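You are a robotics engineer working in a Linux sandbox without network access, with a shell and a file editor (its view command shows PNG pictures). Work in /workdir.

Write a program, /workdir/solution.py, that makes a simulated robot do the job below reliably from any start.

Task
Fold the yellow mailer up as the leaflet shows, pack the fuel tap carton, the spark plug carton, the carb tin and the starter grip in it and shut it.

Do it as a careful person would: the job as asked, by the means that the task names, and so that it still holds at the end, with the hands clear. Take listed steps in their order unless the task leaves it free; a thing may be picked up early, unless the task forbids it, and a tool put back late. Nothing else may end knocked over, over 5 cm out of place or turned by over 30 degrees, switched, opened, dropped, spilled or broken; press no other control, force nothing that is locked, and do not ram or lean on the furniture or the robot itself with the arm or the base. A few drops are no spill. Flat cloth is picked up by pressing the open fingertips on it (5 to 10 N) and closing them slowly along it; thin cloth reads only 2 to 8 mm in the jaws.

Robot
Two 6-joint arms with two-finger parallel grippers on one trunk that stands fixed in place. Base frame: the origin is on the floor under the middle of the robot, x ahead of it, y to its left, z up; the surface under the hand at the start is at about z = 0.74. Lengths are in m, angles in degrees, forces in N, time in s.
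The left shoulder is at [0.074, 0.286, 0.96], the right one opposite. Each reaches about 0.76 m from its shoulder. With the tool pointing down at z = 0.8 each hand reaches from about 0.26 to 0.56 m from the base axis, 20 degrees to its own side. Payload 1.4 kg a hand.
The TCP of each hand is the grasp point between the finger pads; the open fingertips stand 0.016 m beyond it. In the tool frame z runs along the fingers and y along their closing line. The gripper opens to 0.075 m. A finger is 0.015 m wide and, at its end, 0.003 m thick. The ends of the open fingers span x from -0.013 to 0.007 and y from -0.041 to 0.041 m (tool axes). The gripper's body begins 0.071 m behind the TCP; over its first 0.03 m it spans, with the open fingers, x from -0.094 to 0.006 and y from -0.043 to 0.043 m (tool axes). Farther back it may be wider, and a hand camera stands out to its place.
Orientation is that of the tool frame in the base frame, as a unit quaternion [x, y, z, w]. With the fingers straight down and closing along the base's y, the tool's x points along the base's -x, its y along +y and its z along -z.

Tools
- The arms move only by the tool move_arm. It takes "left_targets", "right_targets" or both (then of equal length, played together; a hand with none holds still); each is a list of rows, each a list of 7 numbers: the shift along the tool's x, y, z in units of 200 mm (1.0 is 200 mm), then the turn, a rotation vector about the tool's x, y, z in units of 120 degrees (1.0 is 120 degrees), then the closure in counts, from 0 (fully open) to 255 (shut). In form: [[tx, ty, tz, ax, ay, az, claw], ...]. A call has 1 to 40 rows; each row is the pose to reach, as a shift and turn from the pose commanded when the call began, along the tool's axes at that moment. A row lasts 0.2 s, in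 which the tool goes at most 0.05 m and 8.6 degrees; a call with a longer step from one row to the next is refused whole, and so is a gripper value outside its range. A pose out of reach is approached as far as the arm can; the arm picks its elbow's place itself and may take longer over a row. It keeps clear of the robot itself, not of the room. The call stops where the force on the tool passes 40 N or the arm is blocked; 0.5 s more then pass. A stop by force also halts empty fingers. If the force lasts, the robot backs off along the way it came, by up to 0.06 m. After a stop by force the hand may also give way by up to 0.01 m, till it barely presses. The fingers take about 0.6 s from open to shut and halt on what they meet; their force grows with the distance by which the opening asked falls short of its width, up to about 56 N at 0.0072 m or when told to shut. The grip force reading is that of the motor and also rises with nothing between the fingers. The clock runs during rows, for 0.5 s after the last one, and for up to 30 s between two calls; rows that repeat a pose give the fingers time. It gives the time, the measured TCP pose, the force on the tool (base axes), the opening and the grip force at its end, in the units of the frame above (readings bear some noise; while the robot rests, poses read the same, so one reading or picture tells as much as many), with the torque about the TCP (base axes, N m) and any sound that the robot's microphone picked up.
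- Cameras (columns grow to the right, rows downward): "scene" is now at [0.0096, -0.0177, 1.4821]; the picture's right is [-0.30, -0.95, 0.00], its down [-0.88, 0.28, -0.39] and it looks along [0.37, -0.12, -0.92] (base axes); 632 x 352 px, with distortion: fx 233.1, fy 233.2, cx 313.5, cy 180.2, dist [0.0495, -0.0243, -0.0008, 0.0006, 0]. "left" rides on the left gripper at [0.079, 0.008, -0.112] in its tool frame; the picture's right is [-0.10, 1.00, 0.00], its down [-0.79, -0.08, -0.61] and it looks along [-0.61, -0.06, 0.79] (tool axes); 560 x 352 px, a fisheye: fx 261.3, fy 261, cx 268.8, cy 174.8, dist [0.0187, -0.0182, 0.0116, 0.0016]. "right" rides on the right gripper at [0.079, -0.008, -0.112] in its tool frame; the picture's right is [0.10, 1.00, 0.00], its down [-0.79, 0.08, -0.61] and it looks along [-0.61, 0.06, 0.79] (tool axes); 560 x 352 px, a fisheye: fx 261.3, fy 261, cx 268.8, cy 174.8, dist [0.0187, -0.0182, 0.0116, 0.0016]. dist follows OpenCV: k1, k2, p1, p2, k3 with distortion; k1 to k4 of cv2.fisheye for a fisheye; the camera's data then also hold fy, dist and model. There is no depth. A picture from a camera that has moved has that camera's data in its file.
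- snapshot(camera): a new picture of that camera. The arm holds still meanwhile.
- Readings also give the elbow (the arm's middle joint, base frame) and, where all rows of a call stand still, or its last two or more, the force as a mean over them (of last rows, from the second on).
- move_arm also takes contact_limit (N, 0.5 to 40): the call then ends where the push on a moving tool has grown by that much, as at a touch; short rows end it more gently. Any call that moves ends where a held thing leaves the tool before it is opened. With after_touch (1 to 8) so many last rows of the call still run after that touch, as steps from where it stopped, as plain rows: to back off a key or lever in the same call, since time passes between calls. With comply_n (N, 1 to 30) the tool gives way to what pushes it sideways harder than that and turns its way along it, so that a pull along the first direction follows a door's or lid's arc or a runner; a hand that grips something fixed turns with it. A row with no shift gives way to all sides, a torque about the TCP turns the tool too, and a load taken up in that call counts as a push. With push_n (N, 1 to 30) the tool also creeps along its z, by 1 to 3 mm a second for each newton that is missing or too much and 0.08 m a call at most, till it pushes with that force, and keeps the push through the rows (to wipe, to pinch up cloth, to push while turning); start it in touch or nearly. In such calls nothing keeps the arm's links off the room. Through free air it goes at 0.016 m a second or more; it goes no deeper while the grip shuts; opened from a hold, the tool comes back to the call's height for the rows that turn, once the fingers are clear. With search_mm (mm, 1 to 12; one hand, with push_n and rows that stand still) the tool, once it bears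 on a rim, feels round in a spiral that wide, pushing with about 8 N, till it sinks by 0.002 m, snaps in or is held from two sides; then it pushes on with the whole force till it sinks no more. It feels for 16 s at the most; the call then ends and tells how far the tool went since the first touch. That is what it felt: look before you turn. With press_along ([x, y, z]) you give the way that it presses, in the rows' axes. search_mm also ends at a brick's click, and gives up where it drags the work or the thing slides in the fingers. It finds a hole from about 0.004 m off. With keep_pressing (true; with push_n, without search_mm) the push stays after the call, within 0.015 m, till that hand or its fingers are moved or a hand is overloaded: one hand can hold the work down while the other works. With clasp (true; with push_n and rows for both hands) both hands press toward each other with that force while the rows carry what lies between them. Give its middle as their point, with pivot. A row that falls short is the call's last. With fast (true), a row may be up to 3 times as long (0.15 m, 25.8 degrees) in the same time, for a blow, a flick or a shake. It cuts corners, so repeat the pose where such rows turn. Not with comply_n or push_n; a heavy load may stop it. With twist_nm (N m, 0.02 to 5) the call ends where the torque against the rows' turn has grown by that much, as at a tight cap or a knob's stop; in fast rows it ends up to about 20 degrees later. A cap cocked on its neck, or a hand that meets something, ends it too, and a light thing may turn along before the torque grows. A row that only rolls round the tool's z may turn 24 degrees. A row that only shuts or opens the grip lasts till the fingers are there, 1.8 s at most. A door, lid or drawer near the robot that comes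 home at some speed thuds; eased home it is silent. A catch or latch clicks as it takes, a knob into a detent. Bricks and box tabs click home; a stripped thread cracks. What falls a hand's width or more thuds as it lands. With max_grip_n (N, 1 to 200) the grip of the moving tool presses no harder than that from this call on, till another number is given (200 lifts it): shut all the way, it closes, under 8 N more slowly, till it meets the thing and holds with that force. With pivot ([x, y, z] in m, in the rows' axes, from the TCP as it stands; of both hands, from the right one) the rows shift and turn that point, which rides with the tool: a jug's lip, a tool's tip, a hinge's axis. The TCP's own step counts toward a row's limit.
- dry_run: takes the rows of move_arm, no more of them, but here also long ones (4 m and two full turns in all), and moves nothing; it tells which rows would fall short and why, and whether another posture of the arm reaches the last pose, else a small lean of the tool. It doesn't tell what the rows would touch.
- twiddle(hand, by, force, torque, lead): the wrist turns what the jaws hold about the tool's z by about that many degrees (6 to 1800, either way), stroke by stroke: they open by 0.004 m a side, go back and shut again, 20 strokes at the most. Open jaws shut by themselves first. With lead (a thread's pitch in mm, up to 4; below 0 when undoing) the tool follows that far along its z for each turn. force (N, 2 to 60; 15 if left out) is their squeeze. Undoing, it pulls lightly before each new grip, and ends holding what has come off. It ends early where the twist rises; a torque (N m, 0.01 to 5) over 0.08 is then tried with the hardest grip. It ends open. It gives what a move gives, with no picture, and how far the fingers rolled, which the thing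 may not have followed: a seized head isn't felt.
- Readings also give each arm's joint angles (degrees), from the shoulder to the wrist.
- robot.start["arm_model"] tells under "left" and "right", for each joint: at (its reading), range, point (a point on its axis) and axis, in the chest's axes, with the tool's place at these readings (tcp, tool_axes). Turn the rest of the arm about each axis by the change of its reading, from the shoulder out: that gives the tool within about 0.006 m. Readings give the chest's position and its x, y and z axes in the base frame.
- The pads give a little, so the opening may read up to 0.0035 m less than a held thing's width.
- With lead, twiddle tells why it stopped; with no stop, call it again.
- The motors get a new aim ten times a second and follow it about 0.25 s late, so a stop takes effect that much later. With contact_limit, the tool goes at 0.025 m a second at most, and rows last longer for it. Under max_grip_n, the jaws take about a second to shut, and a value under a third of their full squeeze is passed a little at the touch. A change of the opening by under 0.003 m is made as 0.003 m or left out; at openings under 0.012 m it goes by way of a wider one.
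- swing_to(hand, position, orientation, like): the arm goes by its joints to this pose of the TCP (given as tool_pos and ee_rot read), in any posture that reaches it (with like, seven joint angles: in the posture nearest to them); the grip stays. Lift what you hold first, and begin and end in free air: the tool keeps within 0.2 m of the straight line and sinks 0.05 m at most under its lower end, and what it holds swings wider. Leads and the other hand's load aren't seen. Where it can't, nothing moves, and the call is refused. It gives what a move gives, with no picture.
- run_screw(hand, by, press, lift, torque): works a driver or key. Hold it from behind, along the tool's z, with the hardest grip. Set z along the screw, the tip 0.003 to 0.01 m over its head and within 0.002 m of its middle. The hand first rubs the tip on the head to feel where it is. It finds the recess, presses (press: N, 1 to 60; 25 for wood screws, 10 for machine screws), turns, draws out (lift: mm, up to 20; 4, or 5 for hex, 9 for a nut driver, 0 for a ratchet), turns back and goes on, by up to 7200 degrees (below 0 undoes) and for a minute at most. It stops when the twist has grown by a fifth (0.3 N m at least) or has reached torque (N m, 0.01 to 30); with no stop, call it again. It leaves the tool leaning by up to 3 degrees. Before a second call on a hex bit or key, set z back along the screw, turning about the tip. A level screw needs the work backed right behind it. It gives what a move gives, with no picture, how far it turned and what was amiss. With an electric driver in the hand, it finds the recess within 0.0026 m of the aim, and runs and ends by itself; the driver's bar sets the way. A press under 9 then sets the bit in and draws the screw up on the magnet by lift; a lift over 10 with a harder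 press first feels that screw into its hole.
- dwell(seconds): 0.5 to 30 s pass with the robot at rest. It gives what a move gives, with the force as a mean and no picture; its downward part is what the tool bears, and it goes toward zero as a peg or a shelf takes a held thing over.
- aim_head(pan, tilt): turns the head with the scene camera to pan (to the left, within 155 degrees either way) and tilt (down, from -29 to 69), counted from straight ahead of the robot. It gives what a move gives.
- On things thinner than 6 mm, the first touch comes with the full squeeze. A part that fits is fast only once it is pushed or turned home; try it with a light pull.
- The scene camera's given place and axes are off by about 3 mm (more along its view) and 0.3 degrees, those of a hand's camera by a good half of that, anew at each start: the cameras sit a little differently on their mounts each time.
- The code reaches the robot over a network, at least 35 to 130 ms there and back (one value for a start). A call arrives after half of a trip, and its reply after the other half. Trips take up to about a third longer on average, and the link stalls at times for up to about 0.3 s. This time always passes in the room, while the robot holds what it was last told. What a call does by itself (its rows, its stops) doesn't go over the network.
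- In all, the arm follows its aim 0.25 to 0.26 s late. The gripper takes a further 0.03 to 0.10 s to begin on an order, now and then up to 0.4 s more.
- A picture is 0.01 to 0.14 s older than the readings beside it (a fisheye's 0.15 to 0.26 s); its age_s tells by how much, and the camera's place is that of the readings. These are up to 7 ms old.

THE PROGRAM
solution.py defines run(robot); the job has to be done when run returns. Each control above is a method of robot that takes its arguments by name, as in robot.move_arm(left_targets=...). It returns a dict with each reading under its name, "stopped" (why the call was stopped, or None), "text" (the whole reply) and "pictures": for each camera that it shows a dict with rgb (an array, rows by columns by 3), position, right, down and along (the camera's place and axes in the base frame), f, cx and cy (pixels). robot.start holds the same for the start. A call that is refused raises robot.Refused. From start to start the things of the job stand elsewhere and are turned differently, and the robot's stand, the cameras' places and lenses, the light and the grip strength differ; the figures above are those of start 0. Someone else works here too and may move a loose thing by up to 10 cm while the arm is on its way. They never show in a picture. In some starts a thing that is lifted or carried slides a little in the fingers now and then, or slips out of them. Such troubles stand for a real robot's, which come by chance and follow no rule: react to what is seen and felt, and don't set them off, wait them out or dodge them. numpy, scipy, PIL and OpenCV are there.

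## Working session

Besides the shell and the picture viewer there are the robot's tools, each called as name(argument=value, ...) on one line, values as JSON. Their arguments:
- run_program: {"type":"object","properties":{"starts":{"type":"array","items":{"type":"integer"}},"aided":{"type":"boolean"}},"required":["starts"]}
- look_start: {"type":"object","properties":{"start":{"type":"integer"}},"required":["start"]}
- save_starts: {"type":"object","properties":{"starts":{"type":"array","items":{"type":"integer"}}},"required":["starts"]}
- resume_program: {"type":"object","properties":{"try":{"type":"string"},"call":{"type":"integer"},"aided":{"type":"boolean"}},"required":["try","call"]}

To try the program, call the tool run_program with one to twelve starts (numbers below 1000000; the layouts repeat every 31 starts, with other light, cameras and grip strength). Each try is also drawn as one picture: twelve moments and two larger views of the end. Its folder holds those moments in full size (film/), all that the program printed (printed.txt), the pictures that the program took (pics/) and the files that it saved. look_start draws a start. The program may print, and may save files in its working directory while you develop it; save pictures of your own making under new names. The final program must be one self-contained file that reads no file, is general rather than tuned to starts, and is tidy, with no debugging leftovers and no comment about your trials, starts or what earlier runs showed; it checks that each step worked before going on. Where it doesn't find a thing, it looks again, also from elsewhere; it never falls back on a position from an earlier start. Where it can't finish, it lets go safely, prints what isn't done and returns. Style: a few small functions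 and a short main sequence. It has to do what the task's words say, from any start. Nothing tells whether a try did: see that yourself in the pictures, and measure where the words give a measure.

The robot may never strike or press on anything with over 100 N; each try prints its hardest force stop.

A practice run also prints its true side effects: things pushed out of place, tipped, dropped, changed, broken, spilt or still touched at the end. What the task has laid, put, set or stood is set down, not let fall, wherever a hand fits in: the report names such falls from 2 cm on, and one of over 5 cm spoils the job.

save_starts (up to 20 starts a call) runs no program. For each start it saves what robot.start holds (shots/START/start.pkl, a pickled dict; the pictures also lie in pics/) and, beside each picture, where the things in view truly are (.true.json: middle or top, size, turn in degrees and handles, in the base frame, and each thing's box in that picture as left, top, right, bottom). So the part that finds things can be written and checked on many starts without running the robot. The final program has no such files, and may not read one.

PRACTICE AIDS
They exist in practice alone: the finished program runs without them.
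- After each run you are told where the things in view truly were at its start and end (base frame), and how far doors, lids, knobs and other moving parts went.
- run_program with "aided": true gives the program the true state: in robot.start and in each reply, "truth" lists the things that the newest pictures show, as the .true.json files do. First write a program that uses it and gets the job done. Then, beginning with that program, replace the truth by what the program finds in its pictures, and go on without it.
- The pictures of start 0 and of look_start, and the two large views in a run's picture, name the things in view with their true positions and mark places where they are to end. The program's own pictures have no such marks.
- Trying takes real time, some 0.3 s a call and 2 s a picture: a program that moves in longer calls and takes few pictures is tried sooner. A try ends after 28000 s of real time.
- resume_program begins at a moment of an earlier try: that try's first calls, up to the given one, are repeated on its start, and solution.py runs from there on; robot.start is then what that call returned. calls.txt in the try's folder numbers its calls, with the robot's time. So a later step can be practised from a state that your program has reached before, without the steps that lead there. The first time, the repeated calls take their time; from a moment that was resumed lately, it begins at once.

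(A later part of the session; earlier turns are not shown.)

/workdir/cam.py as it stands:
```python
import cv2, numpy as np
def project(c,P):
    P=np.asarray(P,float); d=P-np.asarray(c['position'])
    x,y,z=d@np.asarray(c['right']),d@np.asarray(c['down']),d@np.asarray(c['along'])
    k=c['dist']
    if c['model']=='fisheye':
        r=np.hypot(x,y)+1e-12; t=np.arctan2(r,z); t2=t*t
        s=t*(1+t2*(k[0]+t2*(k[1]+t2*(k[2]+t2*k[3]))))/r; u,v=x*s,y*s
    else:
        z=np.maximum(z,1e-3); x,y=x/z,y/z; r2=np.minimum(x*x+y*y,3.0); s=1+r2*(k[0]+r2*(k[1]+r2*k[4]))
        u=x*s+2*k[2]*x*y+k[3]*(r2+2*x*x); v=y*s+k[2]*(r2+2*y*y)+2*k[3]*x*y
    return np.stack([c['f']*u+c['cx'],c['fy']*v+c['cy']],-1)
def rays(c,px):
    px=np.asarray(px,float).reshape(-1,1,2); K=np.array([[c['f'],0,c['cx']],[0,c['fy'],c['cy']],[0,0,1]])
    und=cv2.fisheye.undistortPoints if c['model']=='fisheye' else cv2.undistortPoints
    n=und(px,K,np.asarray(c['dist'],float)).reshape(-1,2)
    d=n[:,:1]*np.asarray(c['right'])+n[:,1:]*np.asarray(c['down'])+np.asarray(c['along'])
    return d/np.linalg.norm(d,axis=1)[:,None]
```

```bash
cd /workdir; cat s/f_items.py s/g_flat.py
```

```text
def black(view):
    warmth = view.red - view.blue
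    return (view.red < 4.5) & (warmth < 2.65 - view.red / 2) & (warmth > -0.25) & (abs(view.red - view.green - 0.15) < 0.35)


# Each item's colour in a picture, how much of it has that colour, the points (x, y) that it covers, its size along y
# and z, and its place in the mailer (x, y, its tilt towards the lid and the hand's yaw).
Item = namedtuple('Item', 'name colour share covers width height slot')
ITEMS = [Item('fuel tap carton', lambda view: view.red - view.green < -0.2, 0.35,
              lambda x, y: (abs(x) < 33) & (abs(y) < 21), 42, 22, (20, -48, -5, 90)),
         Item('carb tin', lambda view: view.red - view.green > 0.8, 0.7,
              lambda x, y: np.hypot(x, y) < 24.5, 49, 19, (-34, -44, 0, 0)),
         Item('starter grip', black, 0.8,
              lambda x, y: (abs(x) < np.where(y < 0, 38, 10)) & (abs(y) < 20), 40, 19, (22, 44, -6, 90)),
         Item('spark plug carton', lambda view: view.red - view.blue < -0.1, 0.35,
              lambda x, y: (abs(x) < 44) & (abs(y) < 12), 24, 22, (-25, 42, 3, 90))]
TIN = ITEMS[1]


def spot(item, views, points):
    """How well the item fits the pictures on this patch of table (1 at best), and where."""
    step = points[1, 0, 0] - points[0, 0, 0]
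    points = points + EZ * item.height / 2
    disc = cv2.getStructuringElement(cv2.MORPH_ELLIPSE, (int(9 / step) * 2 + 1,) * 2)
    shown, bare, seen = 0, 0, 0
    for view in views:
        colour, warm, visible = top_view(view, np.array([item.colour(view), view.warm, ~view.hidden]) & ~view.hidden, points) > 0.5
        colour = cv2.morphologyEx(np.uint8(colour), cv2.MORPH_CLOSE, disc)
        shown, bare, seen = shown + colour, bare + warm * (1 - colour), seen + (visible | colour)
    solid = cv2.GaussianBlur(np.float32((seen - bare) / (seen + bare + 1e-6)), (0, 0), 2 / step)
    coloured = np.float32(shown / (seen + 1e-6) / item.share)
    span = np.arange(-(63 // step), 63 // step + 1) * step
    best = 0, None
    for yaw in np.arange(0, 360, 2 * step):
        inside = np.uint8(item.covers(*np.moveaxis(np.dstack(np.meshgrid(span, span, indexing='ij')) @ turn(EZ, yaw)[:2, :2], -1, 0)))
        around = cv2.dilate(inside, disc, iterations=2) - inside
        fit = cv2.filter2D(solid, -1, inside / inside.sum() - around / around.sum())
        fit *= np.minimum(cv2.filter2D(coloured, -1, inside / inside.sum()), 1) ** 2
        if fit.max() > best[0]:
            best = fit.max(), on_table(*points[fit > 0.995 * fit.max()].mean(0)[:2], yaw)
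    return best


ASIDE = tip(280, -420, 210)
OUTLOOKS = [ASIDE, tip(300, -340, 170, yaw=-35), tip(310, -260, 170, yaw=10, pitch=5), tip(300, -330, 150, yaw=75, pitch=5)]


def search(rig, item):
    """Looks for an item all over the table, from several places."""
    views = []
    for outlook in OUTLOOKS:
        rig.travel(BOTH, outlook, base=TABLE)
        views += rig.pictures('scene', 'left', 'right').values()
    fit, place = spot(item, views, GRID)
    if fit < 0.08:
        raise Trouble(f'the {item.name} is not in sight')
    rig.places[item] = place


def jaws(item, yaw, pitch, lean=0):
    """The hand round an item, in the item's frame."""
    opening = min(item.width + 32, 75)
    point = tip(0, 0, 13 + opening / 2 * abs(np.sin(np.radians(lean))), yaw, pitch, lean, opening)
    return point._replace(pose=point.pose @ shift(z=8))


def fits(rig, side, point, base):
    """Whether the hand can come down to this way point, clear of the stand and of the things at the back."""
    arm = rig.arms[side]
    q = arm.MIDDLE * [0, 1, 1, 1, 1, 0]
    for height in (0, HOVER):
        try:
            q = arm.reach(rig.place(side, moved(point, z=height), base).pose, q)
        except Trouble:
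            return False
        balls = arm.outline(arm.actual(q), point.opening)
        if min(off_stand(balls), (rig.clearance(balls) - balls[:, 3]).min()) < 8 or np.abs(q[:, None] - arm.range).min() < 5:
            return False
    return True


HOVER = 95
# The hand's pitch, lean and skew on an item, the plainest first.
GRASPS = sorted(itertools.product((15, 0, 30, -15, 42, -30), (0, 8, -8, 15, -15), (0, 12, -12, 25, -25)),
                key=lambda grasp: abs(grasp[0] - 15) / 15 + abs(grasp[1]) / 4 + abs(grasp[2]) / 8)


def choose_grasp(rig, item):
    """A hand for an item, and its yaw, pitch and lean on it."""
    x, y, yaw = place_of(rig.places[item])
    side = LEFT if y > 0 else RIGHT
    headings = [0, 180] if item is not TIN else range(0, 360, 20)
    headings = sorted(headings, key=lambda heading: -np.cos(np.radians(heading - side * yaw)))
    for (pitch, lean, skew), heading in itertools.product(GRASPS, headings):
        if fits(rig, side, jaws(item, heading + skew, pitch, lean), rig.places[item]):
            return side, (heading + skew, pitch, lean)
    raise Trouble(f'the {item.name} is out of reach')


def sight(rig, side, item, height=0):
    """Where the hand's camera shows an item, near where it was; None if it is not there."""
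    x, y, _ = place_of(rig.places[item])
    fit, place = spot(item, rig.pictures(rig.arms[side].name).values(), grid(x, y, 300, 300, 1.5) + EZ * height)
    return place if fit > 0.35 else None


def holds(rig, side, item):
    return rig.arms[side].width > 15


def pick(rig, item):
    """Takes an item from the table; gives the hand and its way point in the item's frame."""
    for _ in range(4):
        side, grasp = choose_grasp(rig, item)
        rig.travel(side, moved(jaws(item, *grasp), z=HOVER), base=rig.places[item])
        before, place = rig.places[item], sight(rig, side, item)
        if place is None:
            search(rig, item)
            continue
        rig.places[item] = place
        if np.linalg.norm(place[:2, 3] - before[:2, 3]) > 20:
            continue
        side, grasp = choose_grasp(rig, item)
        point = jaws(item, *grasp)
        rig.travel(side, moved(point, z=45), base=place)
        rig.go(side, point, base=place)
        rig.wait()
        if rig.where(side)[2] < point.pose[2, 3] + 7:
            point = moved(point, opening=0)
            rig.go(side, point, base=place, max_grip_n=25)
            rig.go(side, moved(point, z=35), base=place)
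            if holds(rig, side, item):
                return side, point
        rig.lift(side, 50)
    raise Trouble(f'the {item.name} could not be picked up')


def set_down(rig, side, item, point, base):
    """Lowers the held item to this place and lets go of it there."""
    rig.go(side, moved(point, z=12), base=base, pace=12)
    rig.wait()
    rig.go(side, point._replace(force=-1.5 * EZ), base=base, pace=4)
    rig.wait()
    held, low = holds(rig, side, item), rig.where(side)[2] < point.pose[2, 3] + 12
    loose = moved(point, opening=min(rig.arms[side].width + 12, 75))
    rig.go(side, loose, base=base)
    rig.go(side, moved(loose, z=HOVER), base=base, pace=12)
    return held and low


def in_the_way(rig, item):
    return abs(rig.places[item][1, 3]) < 405


def put_aside(rig, item):
    """Moves an item out of the space that the folding needs."""
    side, point = pick(rig, item)
    others = np.array([place[:2, 3] for other, place in rig.places.items() if other is not item])
    heading = -side * np.degrees(np.arctan2(-point.pose[1, 0], -point.pose[0, 0]))
    spots = [on_table(x, side * 455, side * slant - heading) for slant in (0, 25, -25, 50, -50) for x in (335, 450, 390)]
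    spots.sort(key=lambda at: -min(110, np.linalg.norm(others - at[:2, 3], axis=1).min()))
    for at in spots:
        if fits(rig, side, point, at):
            rig.travel(side, moved(point, z=40), base=at)
            rig.places[item] = at
            return set_down(rig, side, item, point, at)
    raise Trouble(f'there is no room for the {item.name}')


TOUR = [tip(330, -160, 120), tip(310, -210, 100, 0, 12, 50), tip(370, -190, 100, 0, 0, 58), tip(370, -210, 140, 55, 15, 22),
        tip(370, -220, 110, 90, 28, -5), tip(420, -230, 160, 90, 18, -25), tip(330, -200, 110, 90, 0, 5),
        tip(390, -230, 130, 40, 28, 10), tip(340, -150, 120, -20, 15, 25)]


def survey(rig):
    """Looks at the flat blank from many postures, which calibrates the arms, and finds the items and the leaflet."""
    rig.travel(BOTH, ASIDE, base=TABLE)
    rig.robot.aim_head(pan=0, tilt=62)
    rig.eye.find(rig.pictures('scene')['scene'])
    views = []
    for point in [ASIDE] + TOUR:
        rig.travel(BOTH, point, base=TABLE)
        pictures = rig.pictures('scene', 'left', 'right')
        rig.eye.calibrate(pictures)
        views.append(pictures)
    rig.box, rig.nearest = rig.eye.box, rig.eye.mailer()[0][:, 0].min()
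    bare = np.any([top_view(each['scene'], [each['scene'].warm], GRID)[0] > 0.5 for each in views], axis=0)
    blobs, _ = ndimage.label(~bare & (GRID[..., 0] > 480))
    rig.room = 3 * ndimage.distance_transform_edt(bare | ~np.isin(blobs, np.setdiff1d(blobs[-1], 0)))
    for item in ITEMS:
        fit, rig.places[item] = spot(item, [view for each in views for view in each.values()], GRID)
        if fit < 0.1:
            search(rig, item)


def clear_table(rig):
    for item in sorted(ITEMS, key=lambda item: -abs(rig.places[item][1, 3])):
        if in_the_way(rig, item):
            put_aside(rig, item)


def between(a, b, share):
    """A place of the mailer on the way from one to another."""
    middle = shift(90)
    return nudge(a @ middle, share * gap(a @ middle, b @ middle)) @ inv(middle)


def drag(rig, goal, spots, **tilt):
    """Presses a fingertip of each hand on the card at these spots of the mailer and slides it to the goal."""
    def point(side, share, z, push=0, pull=0):
        x, y, _ = apply(between(rig.box, goal, share), spots[side])
        way = unit(apply(goal, spots[side]) - apply(rig.box, spots[side])) * [1, -side, 0]
        return tip(x, -side * y, z, force=push * (pull * way - EZ), **tilt)

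    rig.move({side: [point(side, 0, 60)] for side in BOTH}, 30, TABLE, straight=False)
    rig.move({side: [point(side, 0, 12), point(side, 0, 3), point(side, 0, 3, 6.5)] for side in BOTH}, 5, TABLE)
    rig.move({side: [point(side, share, 3, 6.5, 0.52) for share in np.linspace(0, 1, 5)] for side in BOTH}, 6, TABLE)
    rig.move({side: [point(side, 1, 3, 4), point(side, 1, 3), point(side, 1, 60)] for side in BOTH}, 6, TABLE)
    rig.box = goal


def awkwardness(rig, goal):
    """How badly the flat blank would lie there for raising the back wall, and how near it would come to the leaflet."""
    x, y, yaw = place_of(goal)
    rims = np.vstack(RIMS)[::3]
    gaps = [rig.clearance(apply(between(rig.box, goal, share), rims)).min() for share in np.linspace(0, 1, 5)]
    centre = apply(goal, (90, 0, 0))
    ahead = centre[0] - np.clip(rig.nearest + 185, 410, 455)
    return (abs(ahead) / (8 if ahead < 0 else 12) + abs(centre[1]) / 50 + abs(yaw) / 6
            + max(0, 20 - gaps[-1]) / 2 + max(0, min(15, gaps[0]) - min(gaps)) / 2)


def better_place(rig):
    """A clearly better place for the flat blank that one drag can reach, if there is one."""
    now = place_of(rig.box)[2]
    yaws = {np.clip(yaw, now - 35, now + 35) for yaw in (0, 8, 16)}
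    goals = [on_table(x, y, yaw) @ shift(-90) for x in range(380, 456, 15) for y in range(0, 121, 20) for yaw in yaws]
    best = min(goals, key=lambda goal: awkwardness(rig, goal))
    return best if awkwardness(rig, best) < awkwardness(rig, rig.box) - 2 else None


FLAPS = np.array([(x, side * y, 0) for x, y in ((-98, 40), (-98, 132), (0, 200), (98, 132), (205, 122), (286, 40)) for side in BOTH])


def square_up(rig):
    """Slides and turns the flat blank until its lid points away from the robot."""
    for _ in range(7):
        rig.park()
        rig.look()
        goal = better_place(rig)
        if goal is None:
            return
        x, y, _ = apply(between(rig.box, goal, 0.5), FLAPS).T
        drag(rig, goal, {side: FLAPS[np.argmax(side * y - abs(x - 370))] for side in BOTH}, pitch=10, lean=10)


def hold_down(rig, x, y, force, **tilt):
    """Presses the right hand's fingertips on the card."""
    rig.travel(RIGHT, tip(x, y, 70, **tilt))
    rig.go(RIGHT, tip(x, y, 12, **tilt), tip(x, y, 2, **tilt), tip(x, y, 2, force=-force * EZ, **tilt), pace=5)


def moment(angle, rest=0):
    """The torque (N mm) that holds the front or back wall at this angle, when it would spring back to rest."""
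    def fresh(angle):
        return 210 * np.interp(angle, (0, 20, 55, 180), (0, 1.4, 2.1, 2.4))

    return fresh(angle) if rest < 1 else np.clip(fresh(rest / 0.6) * (angle - rest) / (rest / 0.6 - rest), 0, fresh(angle))


def finish(rig, expected):
    """Takes the hands away from the mailer and looks at it."""
    rig.park()
    rig.look(expected)


def bend_ear(rig):
    """Curls up the left back ear by its edge, so that a finger can get under the blank."""
    def edge(y, z, force=(0, 0, 0)):
        return tip(92, y, z, lean=15, opening=30, finger=-1, force=force)

    def bent(angle):
        cos, sin, lifting = np.cos(np.radians(angle)), np.sin(np.radians(angle)), min(1, angle / 15)
        return edge(-104.9 - 60 * cos, 1.5 + 60 * sin, (0, 4.5 * cos + lifting * sin, lifting * cos - 4.5 * sin))

    hold_down(rig, 50, 45, 16, lean=28, pitch=18, yaw=-20)
    rig.travel(LEFT, edge(-178, 40))
    rig.go(LEFT, edge(-178, 10))
    rig.go(LEFT, edge(-176, 1, (0, 0, -4)), edge(-176, 1, (0, 4, -4)), edge(-161, 1, (0, 4, -4)), edge(-165, 1, (0, 4.5, -2)),
           *map(bent, (10, 20, 30, 42)), pace=3)
    rig.go(LEFT, moved(bent(42)), edge(-190, 45))
    rig.lift(RIGHT)
    finish(rig, {('back ear', LEFT): 17})


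def wedge(x, y, z, force=(0, 0, 0)):
    """One finger laid low, to go under the card."""
    return tip(x, y, z, pitch=12, lean=55, opening=55, finger=-1, force=force)


def start_front(rig):
    """Creases the front wall: holds it down and lifts the rest of the blank."""
    def lifting(angle, share=1):
        pose = turn(-EY, angle, (-66.5, 0, 1.5))
        return wedge(*apply(pose, (112, -112, 2)), pose[:3, 2] * share * (moment(angle) / 178 + 0.6))

    def holding(angle, force):
        return tip(*apply(panel_poses({'front': angle})['front'], (-82, 20, 2 + angle / 12)), 90, 10, -8, force=-force * EZ)

    hold_down(rig, -82, 20, 18, yaw=90, pitch=10, lean=-8)
    rig.travel(LEFT, wedge(112, -180, 40))
    rig.go(LEFT, wedge(112, -180, 12))
    rig.go(LEFT, wedge(112, -175, 3), wedge(112, -114, 3), pace=4)
    rig.go(LEFT, *map(lifting, range(10, 71, 10)))
    rig.wait(12)
    rig.move({LEFT: [lifting(55, 0.6), lifting(40, 0.3), lifting(28, 0.2), lifting(14, 0.2), lifting(0, 0)],
              RIGHT: [holding(0, 12), holding(0, 5), holding(10, 5), holding(22, 5), holding(34, 5)]})
    rig.go(LEFT, wedge(112, -180, 5), wedge(112, -195, 40))
    rig.lift(RIGHT)
    finish(rig, {'front': 33, ('back ear', LEFT): 17})


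def start_back(rig):
    """Creases the back wall from underneath."""
    def under(angle, y=-95, rest=0, push=2):
        pose = panel_poses({'back': angle})['back']
        return wedge(*apply(pose, (118, y, 1)), pose[:3, :3] @ (0, push, moment(angle, rest) / 51.5))

    hold_down(rig, 50, 45, 16, lean=28, pitch=18, yaw=-20)
    rig.travel(LEFT, wedge(118, -182, 40))
    rig.go(LEFT, wedge(118, -182, 12))
    rig.go(LEFT, wedge(118, -178, 4), wedge(118, -130, 3), wedge(118, -105, 4, (0, 2, 0)), wedge(118, -95, 5, (0, 4, 0)),
           *map(under, (15, 30, 45, 62)), pace=4)
    rig.wait(2)
    rig.go(LEFT, under(30, -100, 30, 0), under(22, -185, 30, 0), moved(under(22, -200), z=30), pace=6)
    rig.lift(RIGHT)
    finish(rig, {'back': 30, 'lid': 0, ('back ear', LEFT): 17})


def behind_lid(angle, radius, y, rest, pull=0, lean=62, pitch=-9):
    """The fingertips behind the lid, pushing it and the back wall to this angle."""
    torque = moment(angle, rest)
    at = apply(panel_poses({'back': angle, 'lid': torque * (1 - 63 / radius) / 15})['lid'], (66.5 + radius, y, -4))
    out = unit((at - (66.5, 0, 0)) * (1, 0, 1))
    return tip(*at, pitch=pitch, lean=lean, force=np.cross(out, EY) * torque / radius - out * pull)


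def raise_back(rig):
    """Pushes the back wall past upright by the lid."""
    rest = rig.angles['back']
    hold_down(rig, -18, 25, 18, yaw=90, lean=-24, pitch=22)
    rig.travel(LEFT, behind_lid(rest - 10, 110, -185, rest))
    rig.go(LEFT, behind_lid(rest - 10, 110, -122, rest), behind_lid(rest, 110, -115, rest))
    for angle, radius, y, pull in ((35, 110, -104, 0), (50, 108, -95, 1), (65, 100, -85, 2.5), (80, 95, -75, 3),
                                   (95, 90, -70, 3), (108, 88, -70, 2)):
        if angle > rest:
            rig.go(LEFT, behind_lid(angle, radius, y, rest, pull))
    rig.wait(10)
    rig.go(LEFT, behind_lid(92, 90, -70, 64), behind_lid(76, 95, -80, 64), behind_lid(54, 110, -95, 64), behind_lid(50, 110, -190, 64))
    rig.lift(RIGHT, 70)
    finish(rig, {'back': 62, 'lid': 2})


def overbend_back(rig):
    """Bends the back wall far enough over that it springs back to upright."""
    rest = rig.angles['back']
    rig.travel(RIGHT, tip(0, -210, 120, lean=22))
    hold_down(rig, 20, -183, 20, lean=22)
    rig.travel(LEFT, behind_lid(rest - 12, 125, -195, rest, 0, 66, -8))
    rig.go(LEFT, behind_lid(rest - 10, 135, -70, rest, 0, 66, -8), behind_lid(rest, 135, -65, rest, 0, 66, -8))
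    for angle, radius, y, pull, lean in ((80, 135, -60, 0.5, 66), (92, 125, -50, 1.5, 66), (104, 112, -40, 2.5, 62), (116, 100, -30, 3.5, 56),
                                         (128, 90, -15, 4, 45), (138, 82, -5, 3.5, 38), (146, 78, 0, 2, 33)):
        if angle > rest:
            rig.go(LEFT, behind_lid(angle, radius, y, rest, pull, lean, -8), pace=6)
    rig.wait(30)
    rig.go(LEFT, *[behind_lid(angle, radius, y, 90, 0, lean, -8) for angle, radius, y, lean in (
        (135, 86, -5, 40), (120, 100, -25, 54), (105, 115, -40, 62), (90, 130, -65, 66), (75, 130, -90, 66), (70, 130, -190, 66))])
    rig.lift(RIGHT, 60)
    finish(rig, {'back': 86, 'lid': 2})


def work_place(rig):
    """Where the mailer is to stand for the rest of the job."""
    return on_table(415, 0)


def off(rig, goal):
    miss = place_of(inv(goal) @ rig.box)
    return np.hypot(*miss[:2]) > 14 or abs(miss[2]) > 4


def slide_to(rig, goal):
    """Slides the mailer by its two flat side walls."""
    for _ in range(3):
        if off(rig, goal):
            rig.travel(BOTH, tip(-20, -230, 110, lean=15))
            drag(rig, goal, {side: (0, side * 195, 0) for side in BOTH}, lean=15)
            rig.travel(BOTH, tip(-30, -220, 130, lean=25))
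            finish(rig, {})


def draw_near(rig):
    x, y, yaw = place_of(rig.box)
    slide_to(rig, on_table(min(x, 318), y, yaw))
```

```bash
cd /workdir; cat s/h_walls.py s/i_shut.py s/z_dev.py m.py; cat lg.sh; cat dry.py
```

```text
def on_front(angle, opening=0, lean=None, above=0, press=0):
    """The jaws round the front wall at this angle."""
    at = apply(panel_poses({'front': angle})['front'], (-100.5, -70, 3))
    return tip(*at + above * EZ, 90, 28, angle - 90 if lean is None else lean, opening, -1, -press * EZ)


def let_go_of_front(rig):
    side, rig.holder = rig.holder, None
    if side:
        loose = moved(rig.aim(side), opening=36)
        rig.go(side, loose, loose)
        rig.go(side, moved(loose, 0, -10, 55), pace=10)
        rig.park(side)


def hold_front(rig, side):
    """Pinches the front wall, stands it upright and holds the mailer down by it."""
    if rig.holder == side:
        return
    if rig.holder:
        point = tip(-67.5, -70, 35, yaw=90, pitch=28, opening=36)
        rig.travel(side, moved(point, -15, -60, 90), moved(point, 0, -10, 55))
        rig.go(side, point, moved(point, opening=0), moved(point, opening=0), max_grip_n=200)
        rig.move({side: [on_front(93, press=10)], -side: [moved(rig.aim(-side), opening=36)]}, 4)
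        let_go_of_front(rig)
    else:
        angle = rig.angles['front']
        lean, opening, end = max(angle - 90, -25), np.interp(angle, (30, 60), (32, 40)), max(angle, 65)
        point = on_front(angle, opening, lean, 4)
        rig.travel(side, moved(point, -25, -60, 90), moved(point, -20, 0, 42))
        rig.go(side, point, pace=5)
        rig.go(side, on_front(angle, opening / 2 + 3, lean, 3), on_front((angle + end) / 2, opening / 3, lean, press=2),
               *[on_front(end, 0, lean, press=4)] * 2, pace=4, max_grip_n=200)
        rig.go(side, on_front(93, press=10), pace=4)
    rig.holder = side
    rig.look({'front': 90})
    if rig.angles['front'] < 75:
        raise Trouble('the front wall is not in the jaws')


def on_ear(rig, name, angle, x, rest=0, **hand):
    """The fingertips on the outside of an ear at this angle."""
    pose = panel_poses({'front': 90, 'back': rig.angles['back'], (name, RIGHT): angle})[name, RIGHT]
    return tip(*apply(pose, (x, -150.9, -3)), force=pose[:3, 2] * np.clip((angle - rest) / 25, 0, 2), **hand)


def fold_back_ear(rig, side):
    def push(angle, rest=0):
        return on_ear(rig, 'back ear', angle, 103, rest,
                      pitch=np.interp(angle, (0, 60, 90), (15, 36, 52)), lean=np.interp(angle, (60, 120), (56, 0)))

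    hold_front(rig, -side)
    rig.travel(side, moved(push(-30), -40, -80, 50), moved(push(-30), 0, -60, 20))
    rig.go(side, push(-30), *map(push, range(-10, 156, 15)))
    rig.wait(15)
    rig.go(side, *[push(angle, 100) for angle in range(135, 50, -20)], pace=10)
    rig.go(side, moved(push(55), -40, -50, 60), pace=15)
    rig.park(side)
    rig.look({('back ear', side): 90, 'back': rig.angles['back'] - 4})


def fold_front_ear(rig, side):
    def push(angle, opening=72, rest=0):
        return on_ear(rig, 'front ear', angle, -97, rest, yaw=90, pitch=40, opening=opening, finger=-1)

    hold_front(rig, -side)
    rig.travel(side, moved(push(-25), 0, -30, 80))
    rig.go(side, push(-25), *map(push, range(0, 121, 15)), push(140, 50), push(160, 24))
    rig.wait(10)
    rig.go(side, push(140, 50, 100), *[push(angle, rest=100) for angle in range(115, 50, -20)], pace=10)
    rig.go(side, moved(push(55), 0, -40, 70), pace=15)
    rig.park(side)
    rig.look({('front ear', side): 90})


def chain(side, outer, top, inner):
    """The angles of a side wall's three creases."""
    return {('outer', side): outer, ('top', side): top, ('inner', side): inner}


def on_chain(outer, top, inner, lean=55, push=0, pull=0, depth=3, opening=0):
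    """A fingertip behind a side wall's end. With no opening given, the other finger stays outside the outer wall."""
    pose = panel_poses(chain(RIGHT, outer, top, inner))['inner', RIGHT]
    at, force = apply(pose, (-8, -222.1, -depth)), pose[:3, 2] * push + pose[:3, 1] * pull
    if opening is None:
        opening, force = (at[1] + 110) / np.cos(np.radians(lean)), force * EZ
    return tip(*at, pitch=25, lean=lean, opening=opening, finger=1, force=force)


def raise_chain(rig, side, lifted, lowered):
    """Gets under a side wall while the other hand lifts the mailer, and swings it upright."""
    def under(y, z=3):
        return tip(-35, y, z, pitch=15, lean=55)

    rig.travel(side, under(-270, 70))
    rig.go(-side, lifted, pace=4)
    rig.go(side, under(-262, 8), under(-258), under(-228), pace=5)
    rig.move({side: [on_chain(16, 0, 0, push=0.5), on_chain(22, 3, 3, push=1.5)], -side: lowered}, 5)
    rig.look(chain(side, 22, 3, 3))
    if rig.angles['outer', side] < 10:
        raise Trouble('the finger is not under the side wall')
    rig.go(side, *[on_chain(angle, bend, bend, push=push)
                   for angle, bend, push in ((30, 7, 2), (45, 9, 2.4), (60, 10, 2.6), (75, 10, 2.8), (90, 11, 3))])


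def on_wall(opening=0, z=28, press=0, roll=0):
    """The jaws round a rolled side wall."""
    point = tip(-8, -105, z, pitch=25, opening=opening, force=-press * EZ)
    return point._replace(pose=turn(EX, roll, (0, -110, 0)) @ point.pose)


def roll_chain(rig, side):
    """Rolls an upright side wall over the ears, and squeezes it until its tabs are at their slots."""
    rig.go(side, on_chain(90, 30, 15, 40, 4.3), on_chain(90, 45, 15, 25, 5, -0.5, opening=70),
           on_chain(90, 60, 15, 20, 5.5, -1, opening=70), on_chain(90, 75, 15, 18, 6, -1, opening=None), pace=5)
    rig.go(side, *[on_chain(90, 88, inner, lean, 7, depth=1, opening=None)
                   for inner, lean in ((22, 16), (34, 12), (47, 8), (62, 4), (77, 0))], pace=4)
    rig.go(side, tip(-8, -104, 18, 0, 25, -6, 20, force=-3 * EZ), *[tip(-8, -107, 18, 0, 25, -11, 15, force=-3 * EZ)] * 2, pace=3)
    rig.go(side, on_wall(30, 18), on_wall(30, 18), on_wall(30, 36))


def seat_wall(rig, side):
    """Strokes a rolled wall downwards, so that its tabs go into their slots."""
    rig.go(side, on_wall(30, 36), on_wall(0, 36), on_wall(0, 36), max_grip_n=10)
    rig.go(side, on_wall(0, 34, 14), on_wall(0, 26, 14), pace=4)
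    rig.go(side, on_wall(), on_wall(30), on_wall(30, 100))


def raise_right_wall(rig):
    hold_front(rig, LEFT)
    held = rig.aim(LEFT)
    raise_chain(rig, RIGHT, moved(held, z=28), [moved(held, z=5), held])
    rig.go(RIGHT, on_chain(70, 6, 6, push=1), on_chain(50, 4, 4), on_chain(36, 4, 4), pace=10)
    rig.go(RIGHT, moved(on_chain(36, 4, 4), 0, -30, 60), pace=15)
    rig.park(RIGHT)
    rig.look({**chain(RIGHT, 48, 5, 5), 'back': rig.angles['back'] - 5})


def nudge_back(rig):
    """Brings the back wall upright again by a touch on the lid's wing."""
    def touch(x, y=-135):
        return tip(x, y, 122, yaw=45, lean=42, pitch=42)

    rig.travel(RIGHT, touch(110, -230), touch(128, -185))
    rig.go(RIGHT, touch(128), touch(95), touch(74), pace=5)
    rig.wait(3)
    rig.go(RIGHT, touch(95), touch(100, -190), pace=6)


def roll_right_wall(rig):
    hold_front(rig, LEFT)
    nudge_back(rig)
    rig.travel(RIGHT, moved(on_chain(38, 4, 4), 0, -30, 50))
    rig.go(RIGHT, on_chain(38, 4, 4), *[on_chain(angle, bend, bend, push=push)
                                        for angle, bend, push in ((50, 5, 0.5), (62, 7, 1.5), (75, 9, 2.5), (90, 12, 3.2))])
    roll_chain(rig, RIGHT)
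    seat_wall(rig, RIGHT)
    let_go_of_front(rig)
    finish(rig, {**chain(RIGHT, 90, 80, 100), 'front': 88, 'back': 88})


def hold_wall(rig, side):
    rig.travel(side, on_wall(30, 100))
    rig.go(side, on_wall(30), on_wall(), on_wall(press=6), max_grip_n=20)


def let_go_of_wall(rig, side):
    rig.go(side, on_wall(), on_wall(30), on_wall(30, 100))


def lean_lid_back(rig):
    """Bends the lid back a little, so that its wing is clear of the left wall."""
    def push(angle, force=0):
        return tip(*apply(panel_poses({'back': 90, 'lid': angle})['lid'], (215, -40, 4)), yaw=25, pitch=45,
                   force=(force, 0, force * np.sin(np.radians(angle))))

    hold_wall(rig, RIGHT)
    rig.travel(LEFT, push(20))
    rig.go(LEFT, push(0), push(-15, 2), push(-36, 3.5))
    rig.wait(2)
    rig.go(LEFT, push(-15), push(10), pace=10)
    let_go_of_wall(rig, RIGHT)
    finish(rig, {'lid': -8})


def roll_left_wall(rig):
    hold_wall(rig, RIGHT)
    raise_chain(rig, LEFT, on_wall(roll=6), [on_wall(roll=1), on_wall(press=8)])
    roll_chain(rig, LEFT)
    seat_wall(rig, LEFT)
    let_go_of_wall(rig, RIGHT)
    finish(rig, {**chain(LEFT, 90, 80, 100), 'front': 90, 'back': 88})


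def carry_to_work_place(rig):
    """Moves the made-up mailer by its two side walls."""
    rig.travel(BOTH, on_wall(30, 100))
    rig.go(BOTH, on_wall(30), on_wall(), on_wall(), on_wall(z=31), max_grip_n=20)
    rig.box = work_place(rig) @ shift(-5)
    rig.go(BOTH, on_wall(z=31), on_wall(press=2), pace=5)
    let_go_of_wall(rig, BOTH)
    finish(rig, {})


def pack(rig, item):
    """Sets an item down in its place in the mailer."""
    side, point = pick(rig, item)
    x, y, tilt, yaw = item.slot
    heading = -side * np.degrees(np.arctan2(-point.pose[1, 0], -point.pose[0, 0]))
    slot = rig.box @ shift(x, y, 3) @ turn(EY, tilt) @ turn(EZ, -side * yaw - heading)
    beside = rig.box @ shift(-30 - x, side * 200 - y) @ inv(rig.box) @ slot
    rig.travel(side, moved(point, z=42), base=beside)
    rig.go(side, moved(point, z=76), base=beside, pace=15)
    rig.go(side, moved(point, z=76), base=slot, pace=15)
    rig.places[item] = slot
    done = set_down(rig, side, item, point, slot)
    rig.park(side)
    return done


def panel(name, angles):
    """The pose of a panel of the lid, once the walls stand."""
    return panel_poses({'back': 88, **angles})[name]


def pinch(name, angles, point, slant, opening=0, back=0, force=(0, 0, 0)):
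    """The jaws round a panel of the lid, coming from its side at this slant."""
    ahead = np.array([-np.cos(np.radians(slant)), np.sin(np.radians(slant)), 0])
    pose = panel(name, angles) @ frame(np.c_[np.cross(EZ, ahead), EZ, ahead], (*point, 1.5)) @ shift(z=-back)
    return Tip(pose, opening, np.array(force, float))


def crease_tuck(rig):
    def hold(angle, lid, opening=0, back=0, press=0):
        return pinch('tuck', {'lid': lid, 'tuck': angle}, (290, -66), 77, opening, back, -press * EZ)

    lid, tuck = rig.angles['lid'], rig.angles['tuck']
    rig.travel(BOTH, hold(tuck, lid, 50, 50))
    rig.go(BOTH, hold(tuck, lid, 50), hold(tuck, lid), hold(tuck, lid), max_grip_n=20)
    rig.go(BOTH, *[hold(angle, -14, press=min(5, angle / 8)) for angle in (20, 40, 60, 80, 96) if angle > tuck], pace=5)
    rig.wait(10)
    rig.go(BOTH, hold(80, -12, press=3), hold(58, -10), hold(58, -10, 40), hold(58, -10, 40, 50))
    finish(rig, {'tuck': 54, 'lid': lid})


def crease_wings(rig):
    def hold(angle, opening=0, back=0):
        return pinch(('wing', RIGHT), {'lid': rig.angles['lid'], ('wing', RIGHT): angle}, (205, -124), 75, opening, back)

    rig.travel(BOTH, hold(20, 64, 65))
    rig.go(BOTH, hold(20, 64), hold(20), hold(20), max_grip_n=20)
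    rig.go(BOTH, *map(hold, (40, 60, 80, 94)))
    rig.wait(5)
    rig.go(BOTH, hold(75), hold(52), hold(52, 30), hold(52, 30, 60))
    finish(rig, {('wing', side): 53 for side in BOTH})


def flatten_wing(rig, side):
    """Squeezes a wing flat against the lid, so that it springs back to square."""
    def hold(opening, press=0):
        return tip(-25, -105, 36, pitch=35, opening=opening, force=-press * EZ)

    def straddle(y, front, opening, push=0):
        pose = pinch('lid', {'lid': rig.angles['lid']}, (203, y), 80).pose @ shift(0, front)
        return Tip(turn(EZ, -18, pose[:3, 3]) @ pose @ shift(0, -opening / 2), opening, push * EY)

    rig.travel(-side, moved(hold(30), -40, 0, 70))
    rig.go(-side, hold(30), hold(0), hold(0, 10), max_grip_n=20)
    rig.look()
    rig.travel(side, straddle(-165, 32, 50))
    rig.go(side, straddle(-125, 32, 50), straddle(-110, 32, 50, 0.5), straddle(-97, 32, 50, 2.5), straddle(-66, 32, 45, 2.5),
           straddle(-64, 7, 18), pace=5)
    rig.wait(4)
    rig.go(side, straddle(-70, 52, 72), straddle(-140, 52, 72))
    rig.go(-side, hold(0), hold(30), moved(hold(30), -40, 0, 70))
    finish(rig, {('wing', side): 92, 'lid': rig.angles['lid']})


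def on_lid(lid, tuck, lean=None, force=(0, 0, 0), radius=38, above=0, behind=0):
    """The front finger on the tuck flap. With no lean given, the other finger is on the lid, or so far behind it."""
    angles = {'lid': lid, 'tuck': tuck}
    front = apply(panel('tuck', angles), (259.5 + radius, 38, 0))
    span = apply(panel('lid', angles), (221.5, 38, -behind)) - front
    opening = 68
    if lean is None:
        lean, opening = -np.degrees(np.arctan2(span[2], span[0])), min(74, np.linalg.norm(span))
    return tip(*front + above * EZ, 90, 28, lean, opening, 1, force)


def shut(rig):
    """Lowers the lid by its tuck flap, steers the flap behind the front wall and presses the lid home."""
    def backstop(x, y, z, press=0):
        return tip(x, y, z, yaw=6, lean=55, force=-press * EZ)

    def on_top(lid, lean, press=0, above=0):
        return tip(*apply(panel('lid', {'lid': lid}), (221.5, 38, 0)) + above * EZ, 90, 28, lean, 70, -1, -press * EZ)

    lid, tuck = rig.angles['lid'], rig.angles['tuck']
    rig.travel(RIGHT, moved(on_lid(lid, tuck, -28, radius=30), -30, -60, 50), on_lid(lid, tuck, -28, radius=30, above=22))
    rig.go(RIGHT, on_lid(lid, tuck, -28, radius=30, above=4))
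    rig.go(RIGHT, on_lid(10, 58, -22, -1.5 * EZ, 30, 2), on_lid(25, 62, -12, -2 * EZ, 33, 2), on_lid(38, 64, -2, -2 * EZ, 36, 2),
           on_lid(46, 64, force=-1.5 * EZ), pace=5)
    rig.travel(LEFT, backstop(80, -150, 70))
    rig.go(LEFT, backstop(84, -100, 15), backstop(78, -40, 10), backstop(74, -40, 1), backstop(74, -40, 1, 10), pace=6)
    for lid, tuck, push, behind in ((48, 80, 1.5, 12), (50, 95, 3, 14), (52, 110, 3.5, 8), (52, 120, 2.5, 0), (54, 126, 1, 0),
                                    (62, 124, 0, 0), (70, 122, 0, 0)):
        rig.go(RIGHT, on_lid(lid, tuck, force=(push, 0, -1), behind=behind), pace=4)
    for point in (on_top(72, -30, 1), on_top(80, -20, 2), on_top(90, -12, 3), on_top(91, -12, 10)):
        rig.go(RIGHT, point, pace=4)
    rig.wait(3)
    rig.go(RIGHT, on_top(90, -12), on_top(90, -12, above=70))
    rig.go(LEFT, backstop(74, -40, 1), backstop(84, -60, 12), backstop(84, -170, 70))
    finish(rig, {'lid': 91, 'tuck': 90})


import pickle,glob,os,time
_LOG=open('log.txt','w')
def log(*a): print(*a,file=_LOG,flush=True)
np.set_printoptions(precision=1,suppress=True,linewidth=200)
TN={'front wall':'front','back wall':'back','lid':'lid','tuck flap':'tuck'}
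for _n,_s in SIDE.items():
    for _a,_b in (('front ear','front ear'),('back ear','back ear'),('outer wall','outer'),('wall top','top'),('inner wall','inner'),('lid wing','wing')): TN[_n+' '+_a]=(_b,_s)
def sh(n): return n if isinstance(n,str) else 'LR'[n[1]<0]+{'front ear':'Fe','back ear':'Be'}.get(n[0],n[0][0])
def I(v): return '['+' '.join(str(int(round(x))) for x in v)+']'
class Count:
    def __init__(s,r,n=0): s.r=r; s.n=n; s.start=r.start; s.Refused=r.Refused; s.t=0; s.truth={}; s.keep=[]
    def __getattr__(s,k):
        def f(**kw):
            s.n+=1; r=getattr(s.r,k)(**kw); s.t=r.get('time',s.t); s.last=r
            if k=='snapshot':
                for t in r.get('truth',()): s.truth[t['name']]=t
            for l in r.get('text','').split('\n'):
                if any(w in l for w in ('click','thud','crack','out of reach','as far as','left the tool')): log('   TEXT',s.n,l[-110:])
            return r
        return f
def true_state(truth):
    T={t['name'][14:]:t for t in truth if t['name'].startswith('yellow mailer')}
    ang={TN[n]:t['now'] for n,t in T.items() if n in TN}
    def incl(n):
        a=np.array(T[n]['axis']); a*=np.sign(a[2]) or 1; r=np.degrees(np.arctan2(a[2],np.hypot(*a[:2])*np.sign(a[0]))); return 0 if r>178 else r
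    if '' in T and T['']['tilt']<3:
        for n in T:
            if 'back ear' in n and 'back' not in ang: ang['back']=incl(n)
            if 'front ear' in n and 'front' not in ang: ang['front']=180-incl(n) if incl(n)>1 else 0
        for n in T:
            if 'wing' in n and 'back' in ang and 'lid' not in ang: ang['lid']=incl(n)-ang['back']
    box=None
    if '' in T: t=T['']; box=on_table(1000*t['centre'][0],1000*t['centre'][1],t['yaw']+90)
    return box,ang,T
PICS=[]
class DevRig(Rig):
    gauge=None; said={}; verbose=True
    def move(s,ways,pace=8,base=None,straight=True,**kw):
        try: Rig.move(s,ways,pace,base,straight,**kw)
        except Trouble as e:
            log('STOP',s.robot.n,str(e)[:300],*[(I(s.where(k)),s.arms[k].force,round(s.arms[k].width,1)) for k in ways]); raise
        if straight and s.verbose:
            for side,w in ways.items():
                a=s.arms[side]; T=s.place(side,w[-1],base).pose; m=[1,-side,1]
                log('  .',s.robot.n,'LR'[side<0],I(w[-1].pose[:3,3]),'e',I((a.tips(a.q)-T)[:3,3]@s.box[:3,:3]*m),'w',round(a.width))
    def play(s,rows,**kw):
        near=np.array([999.,999,999])
        for row in rows[::2]+rows[-1:]:
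            O=[a.outline(a.nominal(row.get(k,a.aim)[0]),row.get(k,a.aim)[2]) for k,a in s.arms.items()]; B=np.vstack(O)
            near=np.minimum(near,(apart(*O),off_stand(B),999 if s.room is None else (s.clearance(B)-B[:,3]).min()))
        if near.min()<8: log('   near',s.robot.n,I(near))
        return Rig.play(s,rows,**kw)
    def pictures(s,*cams):
        s.robot.truth={}; V=Rig.pictures(s,*cams); s.V=V; return V
    def look(s,expected=()):
        before=(s.eye.state.copy(),s.box); Rig.look(s,expected); s.report(expected,before)
    def report(s,expected=(),before=None):
        box,ang,T=true_state(s.robot.truth.values()); o=''
        if box is not None:
            if s.gauge is None: s.gauge=s.box@inv(box); log('gauge',place_of(s.box)-place_of(box))
            o='err'+I(place_of(inv(s.gauge@box)@s.box))+(f" tilt{T['']['tilt']}" if T['']['tilt']>1 else '')
        w=[f"{sh(n)}={a:.0f}"+(f"/{ang[n]:.0f}" if n in ang else '') for n,a in s.angles.items() if n in dict(expected) or abs(a-ang.get(n,a))>5 or abs(s.said.get(n,0)-ang.get(n,a))>3]
        s.said={n:ang.get(n,a) for n,a in s.angles.items()}
        log(f' look{len(PICS)} c{s.robot.n}',I(place_of(s.box)),o,f'mis{s.eye.misfit(s.V):.2f}',*w)
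        PICS.append(dict(pics={n:pack_pic(v.picture) for n,v in s.V.items()},poses={n:v.pose for n,v in s.V.items()},truth=list(s.robot.truth.values()),q={k:a.q for k,a in s.arms.items()},before=before,expected=dict(expected),state=s.eye.state.copy()))
    def peek(s,*cams):
        s.pictures(*cams); box,ang,T=true_state(s.robot.truth.values())
        log(' peek c%d'%s.robot.n,'' if box is None else 'box'+I(place_of(inv(s.box)@s.gauge@box))+f" tilt{T['']['tilt']}",*[f'{sh(n)}={a:.0f}' for n,a in ang.items() if abs(a-s.said.get(n,0))>2])
def pack_pic(p): return {**p,'rgb':cv2.imencode('.png',p['rgb'])[1]}
_spot=spot
def spot(item,views,points):
    f,p=_spot(item,views,points); t=RIG.robot.truth.get(item.name); o=''
    if t and p is not None:
        e=place_of(inv((RIG.gauge if RIG.gauge is not None else np.eye(4))@on_table(1000*t['centre'][0],1000*t['centre'][1],t['yaw']))@p); e[2]=(e[2]+90)%180-90; o='err'+I(e)
    log(' spot',RIG.robot.n,item.name[:5],f'{f:.2f}','' if p is None else I(place_of(p)),o); return f,p
_cg=choose_grasp
def choose_grasp(rig,item):
    r=_cg(rig,item)
    if r[1][1:]!=(15,0) or r[1][0]%180 and item is not TIN: log(' grasp',r)
    return r
def dump(rig):
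    d={k:v for k,v in rig.__dict__.items() if k not in('robot','arms','V','eye','places')}
    return pickle.loads(pickle.dumps(dict(t=rig.robot.t,n=rig.robot.n,rig=d,places={i.name:p for i,p in rig.places.items()},state=rig.eye.state,cov=rig.eye.cov,arms={k:a.__dict__ for k,a in rig.arms.items()})))
def load(S,cls):
    rig=cls.__new__(cls); rig.__dict__.update(S['rig']); rig.arms={}
    for k,d in S['arms'].items(): rig.arms[k]=a=Arm.__new__(Arm); a.__dict__.update(d)
    rig.eye=Tracker(rig.arms.values()); rig.eye.state[:]=S['state']; rig.eye.cov=S['cov']; rig.places={i:S['places'][i.name] for i in ITEMS if i.name in S['places']}
    return rig
def dev_run(robot,stages):
    global RIG
    if 'arm_model' in robot.start and robot.start['time']<0.01: rig=DevRig(Count(robot)); first=0
    else:
        S=[s for f in sorted(glob.glob('/workdir/runs/*/st.pkl')) for s in pickle.load(open(f,'rb')) if abs(s['t']-robot.start['time'])<0.002][-1]
        rig=load(S,DevRig); rig.robot=Count(robot,S['n']); first=S['stage']
    RIG=rig; states=[]
    try:
        for i,f in list(enumerate(stages))[first:]:
            f(rig); rig.wait()
            log(f'== {i} {getattr(f,"__name__","")} done c{rig.robot.n} t{rig.robot.t:.0f}')
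            states.append(dict(dump(rig),stage=i+1))
    except Trouble as e: log('TROUBLE',e); rig.robot.snapshot(camera='scene')
    finally:
        pickle.dump(states,open('st.pkl','wb')); pickle.dump(PICS,open('pics.pkl','wb'))
def S(f,*a):
    g=lambda rig:f(rig,*a); g.__name__=f.__name__+''.join(' '+str(getattr(x,'name',x))[:5] for x in a); return g
def survey2(rig): survey(rig); rig.report()
def to_place(rig): slide_to(rig,work_place(rig))
STAGES=[survey2,clear_table,square_up,bend_ear,start_front,start_back,draw_near,raise_back,overbend_back,to_place,
  S(fold_back_ear,1),S(fold_front_ear,1),S(fold_back_ear,-1),S(fold_front_ear,-1),raise_right_wall,roll_right_wall,lean_lid_back,roll_left_wall,carry_to_work_place,
  *[S(pack,i) for i in ITEMS],crease_tuck,crease_wings,S(flatten_wing,1),S(flatten_wing,-1),shut]
def run(robot): dev_run(robot,STAGES)
# lg.sh RUNPREFIX [v]: logs without (with) the move lines
for d in $(ls -d /workdir/runs/$1*); do echo "#### $(basename $d)"; if [ -n "$2" ]; then cat $d/log.txt; else grep -v '^  \.' $d/log.txt; fi | cut -c1-400 | awk '/^==|^TROUBLE/{print " "$0; next}{printf "%s |",$0}' | tr -s ' '; echo; tail -5 $d/printed.txt 2>/dev/null; done
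"dry.py RUN STATE_STAGE FROM TO [v] [code=..]: plays the stages without the robot and prints clearances"
import sys,pickle,glob,os
os.makedirs('/tmp/dry',exist_ok=True)
src=''.join(open(f).read() for f in sorted(glob.glob('s/*.py'))+['m.py'])
chk=open('chk.py').read(); chk=chk[chk.index('def hand'):chk.index('st=pickle')]
SS=[(d.split('/')[1],[s for s in pickle.load(open(d,'rb')) if s['stage']==int(sys.argv[2])]) for d in sorted(glob.glob(f'runs/{sys.argv[1]}*/st.pkl'))]
os.chdir('/tmp/dry'); exec(src+chk)
V='v' in sys.argv
class Fake:
    n=0
    def __getattr__(s,k): return lambda **kw:{}
class Dry(Rig):
    robot=Fake()
    def wait(s,*a): pass
    def look(s,e=()): s.angles.update(dict(e))
    def peek(s,*a): pass
    def play(s,rows,**kw):
        worst={}; near=np.array([999.,999,999,999])
        for i,row in enumerate(rows):
            if i%2 and i<len(rows)-1: continue
            O=[a.outline(a.actual(row.get(k,a.aim)[0]),row.get(k,a.aim)[2]) for k,a in s.arms.items()]; B=np.vstack(O)
            near=np.minimum(near,(apart(*O),off_stand(B),(s.clearance(B)-B[:,3]).min(),min(np.abs(row[k][0][:,None]-s.arms[k].range).min() for k in row)))
            for side,(q,f,op) in row.items() if V else ():
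                P,kind=hand(op,6); P=apply(inv(s.box)@s.arms[side].actual(q)[0],P)
                B=s.arms[side].outline(s.arms[side].actual(q),op)[32:]; C=apply(inv(s.box),B[:,:3])
                for n,pose in panel_poses(s.angles).items():
                    d=pdist(apply(inv(pose),P),PANELS[n][3]); d2=(pdist(apply(inv(pose),C),PANELS[n][3])-B[:,3]).min()
                    v=(d.min(),kind[d.argmin()][0]) if d.min()<d2 else (d2,'w')
                    key='LR'[side<0]+':'+sh(n)
                    if v[0]<worst.get(key,(99,))[0]: worst[key]=(*v,i)
        for side,aim in rows[-1].items(): s.arms[side].set_aim(aim); s.arms[side].q=aim[0]; s.arms[side].width=max(aim[2],20)
        s.near=np.minimum(s.near,near)
        w=[f'{k}={v[0]:.0f}{v[1]}@{v[2]}' for k,v in sorted(worst.items(),key=lambda t:t[1][0]) if v[0]<(5 if v[1]=='f' else 12)]
        if V and (w or near.min()<8): print(' ',*['LR'[k<0]+I(s.where(k)) for k in rows[-1]],len(rows),f'near{I(near)}' if near.min()<8 else '',*w)
def sight(rig,side,item,height=0): return rig.places[item]
for name,S in SS:
    if not S: continue
    rig=load(S[0],Dry); print('####',name,I(place_of(rig.box)))
    for a in sys.argv[5:]:
        if '=' in a: exec(a)
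    for i,f in list(enumerate(STAGES))[int(sys.argv[3]):int(sys.argv[4])]:
        rig.near=np.full(4,999.)
        if V: print('==',i,f.__name__)
        try: f(rig)
        except Trouble as e: print(' ',i,f.__name__,'TROUBLE',e); rig.holder=None; rig.park()
        if (rig.near<(15,15,15,4)).any(): print(' ',i,f.__name__,'arms,stand,leaflet,limit',I(rig.near))
```

```bash
cd /workdir; cat top2.py; cat vis.py | head -60; ls shots | head -50 | tr '\n' ' '; ls runs | tail -45 | tr '\n' ' '; nproc; free -g
```

```text
import pickle,sys,json,numpy as np,cv2
from cam import *
def top(s,res=5):
    st=pickle.load(open(f'shots/{s}/start.pkl','rb')); c=st['pictures']['scene']
    xs=np.arange(900,100,-res); ys=np.arange(620,-620,-res); Y,X=np.meshgrid(ys,xs)
    px=project(c,np.stack([X,Y,0*X+740],-1)/1000).astype(np.float32)
    im=cv2.remap(c['rgb'][...,::-1].copy(),px[...,0],px[...,1],cv2.INTER_LINEAR)
    P=lambda x,y:(int((620-y)/res),int((900-x)/res))
    for x in (200,400,600,800):
        for y in (-400,-200,0,200,400): cv2.circle(im,P(x,y),1,(255,0,0),-1)
    cv2.circle(im,P(400,0),3,(0,0,255),1)
    cv2.putText(im,str(s),(5,20),0,0.6,(255,255,0),2); return im
S=list(map(int,sys.argv[1:])); ims=[top(s) for s in S]
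while len(ims)%6: ims.append(ims[0]*0)
cv2.imwrite('v/a.png',np.vstack([np.hstack(ims[i:i+6]) for i in range(0,len(ims),6)]))
import pickle,os,glob,time,sys
exec(''.join(open(f).read() for f in sorted(glob.glob('/workdir/s/[a-y]_*.py'))))
_d=open('/workdir/src/dev.py').read(); exec(_d[_d.index('np.set_print'):_d.index('class DevRig')])
def draw(tr,name,view):
    im=view.picture['rgb'][...,::-1].copy(); rims,ax,_=tr.mailer()
    for px in np.split(view.project(rims),RIM_ENDS): cv2.polylines(im,[np.round(px*16).astype(np.int32)],1,(255,80,0),1,cv2.LINE_AA,4)
    w,m,s=view.edges(rims,ax,3)
    for p in view.project((rims+rims[RIM_NEXT])[w]/2): cv2.circle(im,tuple(np.round(p).astype(int)),1,(0,0,255),-1)
    return im[::-1,::-1].copy() if name!='scene' else cv2.resize(im[70:290,140:490],(560,352))
def show(ims,cols=3,s=.75):
    ims=list(ims)
    while len(ims)%cols: ims.append(ims[0]*0)
    cv2.imwrite('/workdir/v/a.png',cv2.resize(np.vstack([np.hstack(ims[i:i+cols]) for i in range(0,len(ims),cols)]),None,fx=s,fy=s,interpolation=cv2.INTER_AREA))
0 1 10 11 12 13 14 15 16 17 18 19 2 20 21 22 23 24 25 26 27 28 29 3 30 4 5 6 7 8 9 031_start20 032_start20 033_start20 034_start20 035_start20 036_start20 037_start20 038_start20 039_start20 040_start20 041_start20 042_start20 043_start20 044_start20 045_start20 046_start20 047_start20 048_start20 049_start20 050_start20 051_start20 052_start20 053_start20 054_start20 055_start20 056_start20 057_start20 058_start20 059_start20 060_start0 060_start1 060_start13 060_start14 060_start15 060_start17 060_start20 060_start30 061_start1 061_start14 061_start17 061_start20 062_start1 062_start14 062_start17 062_start20 2
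               total        used        free      shared  buff/cache   available
Mem:               3           0           3           0           0           3
Swap:              0           0           0
```

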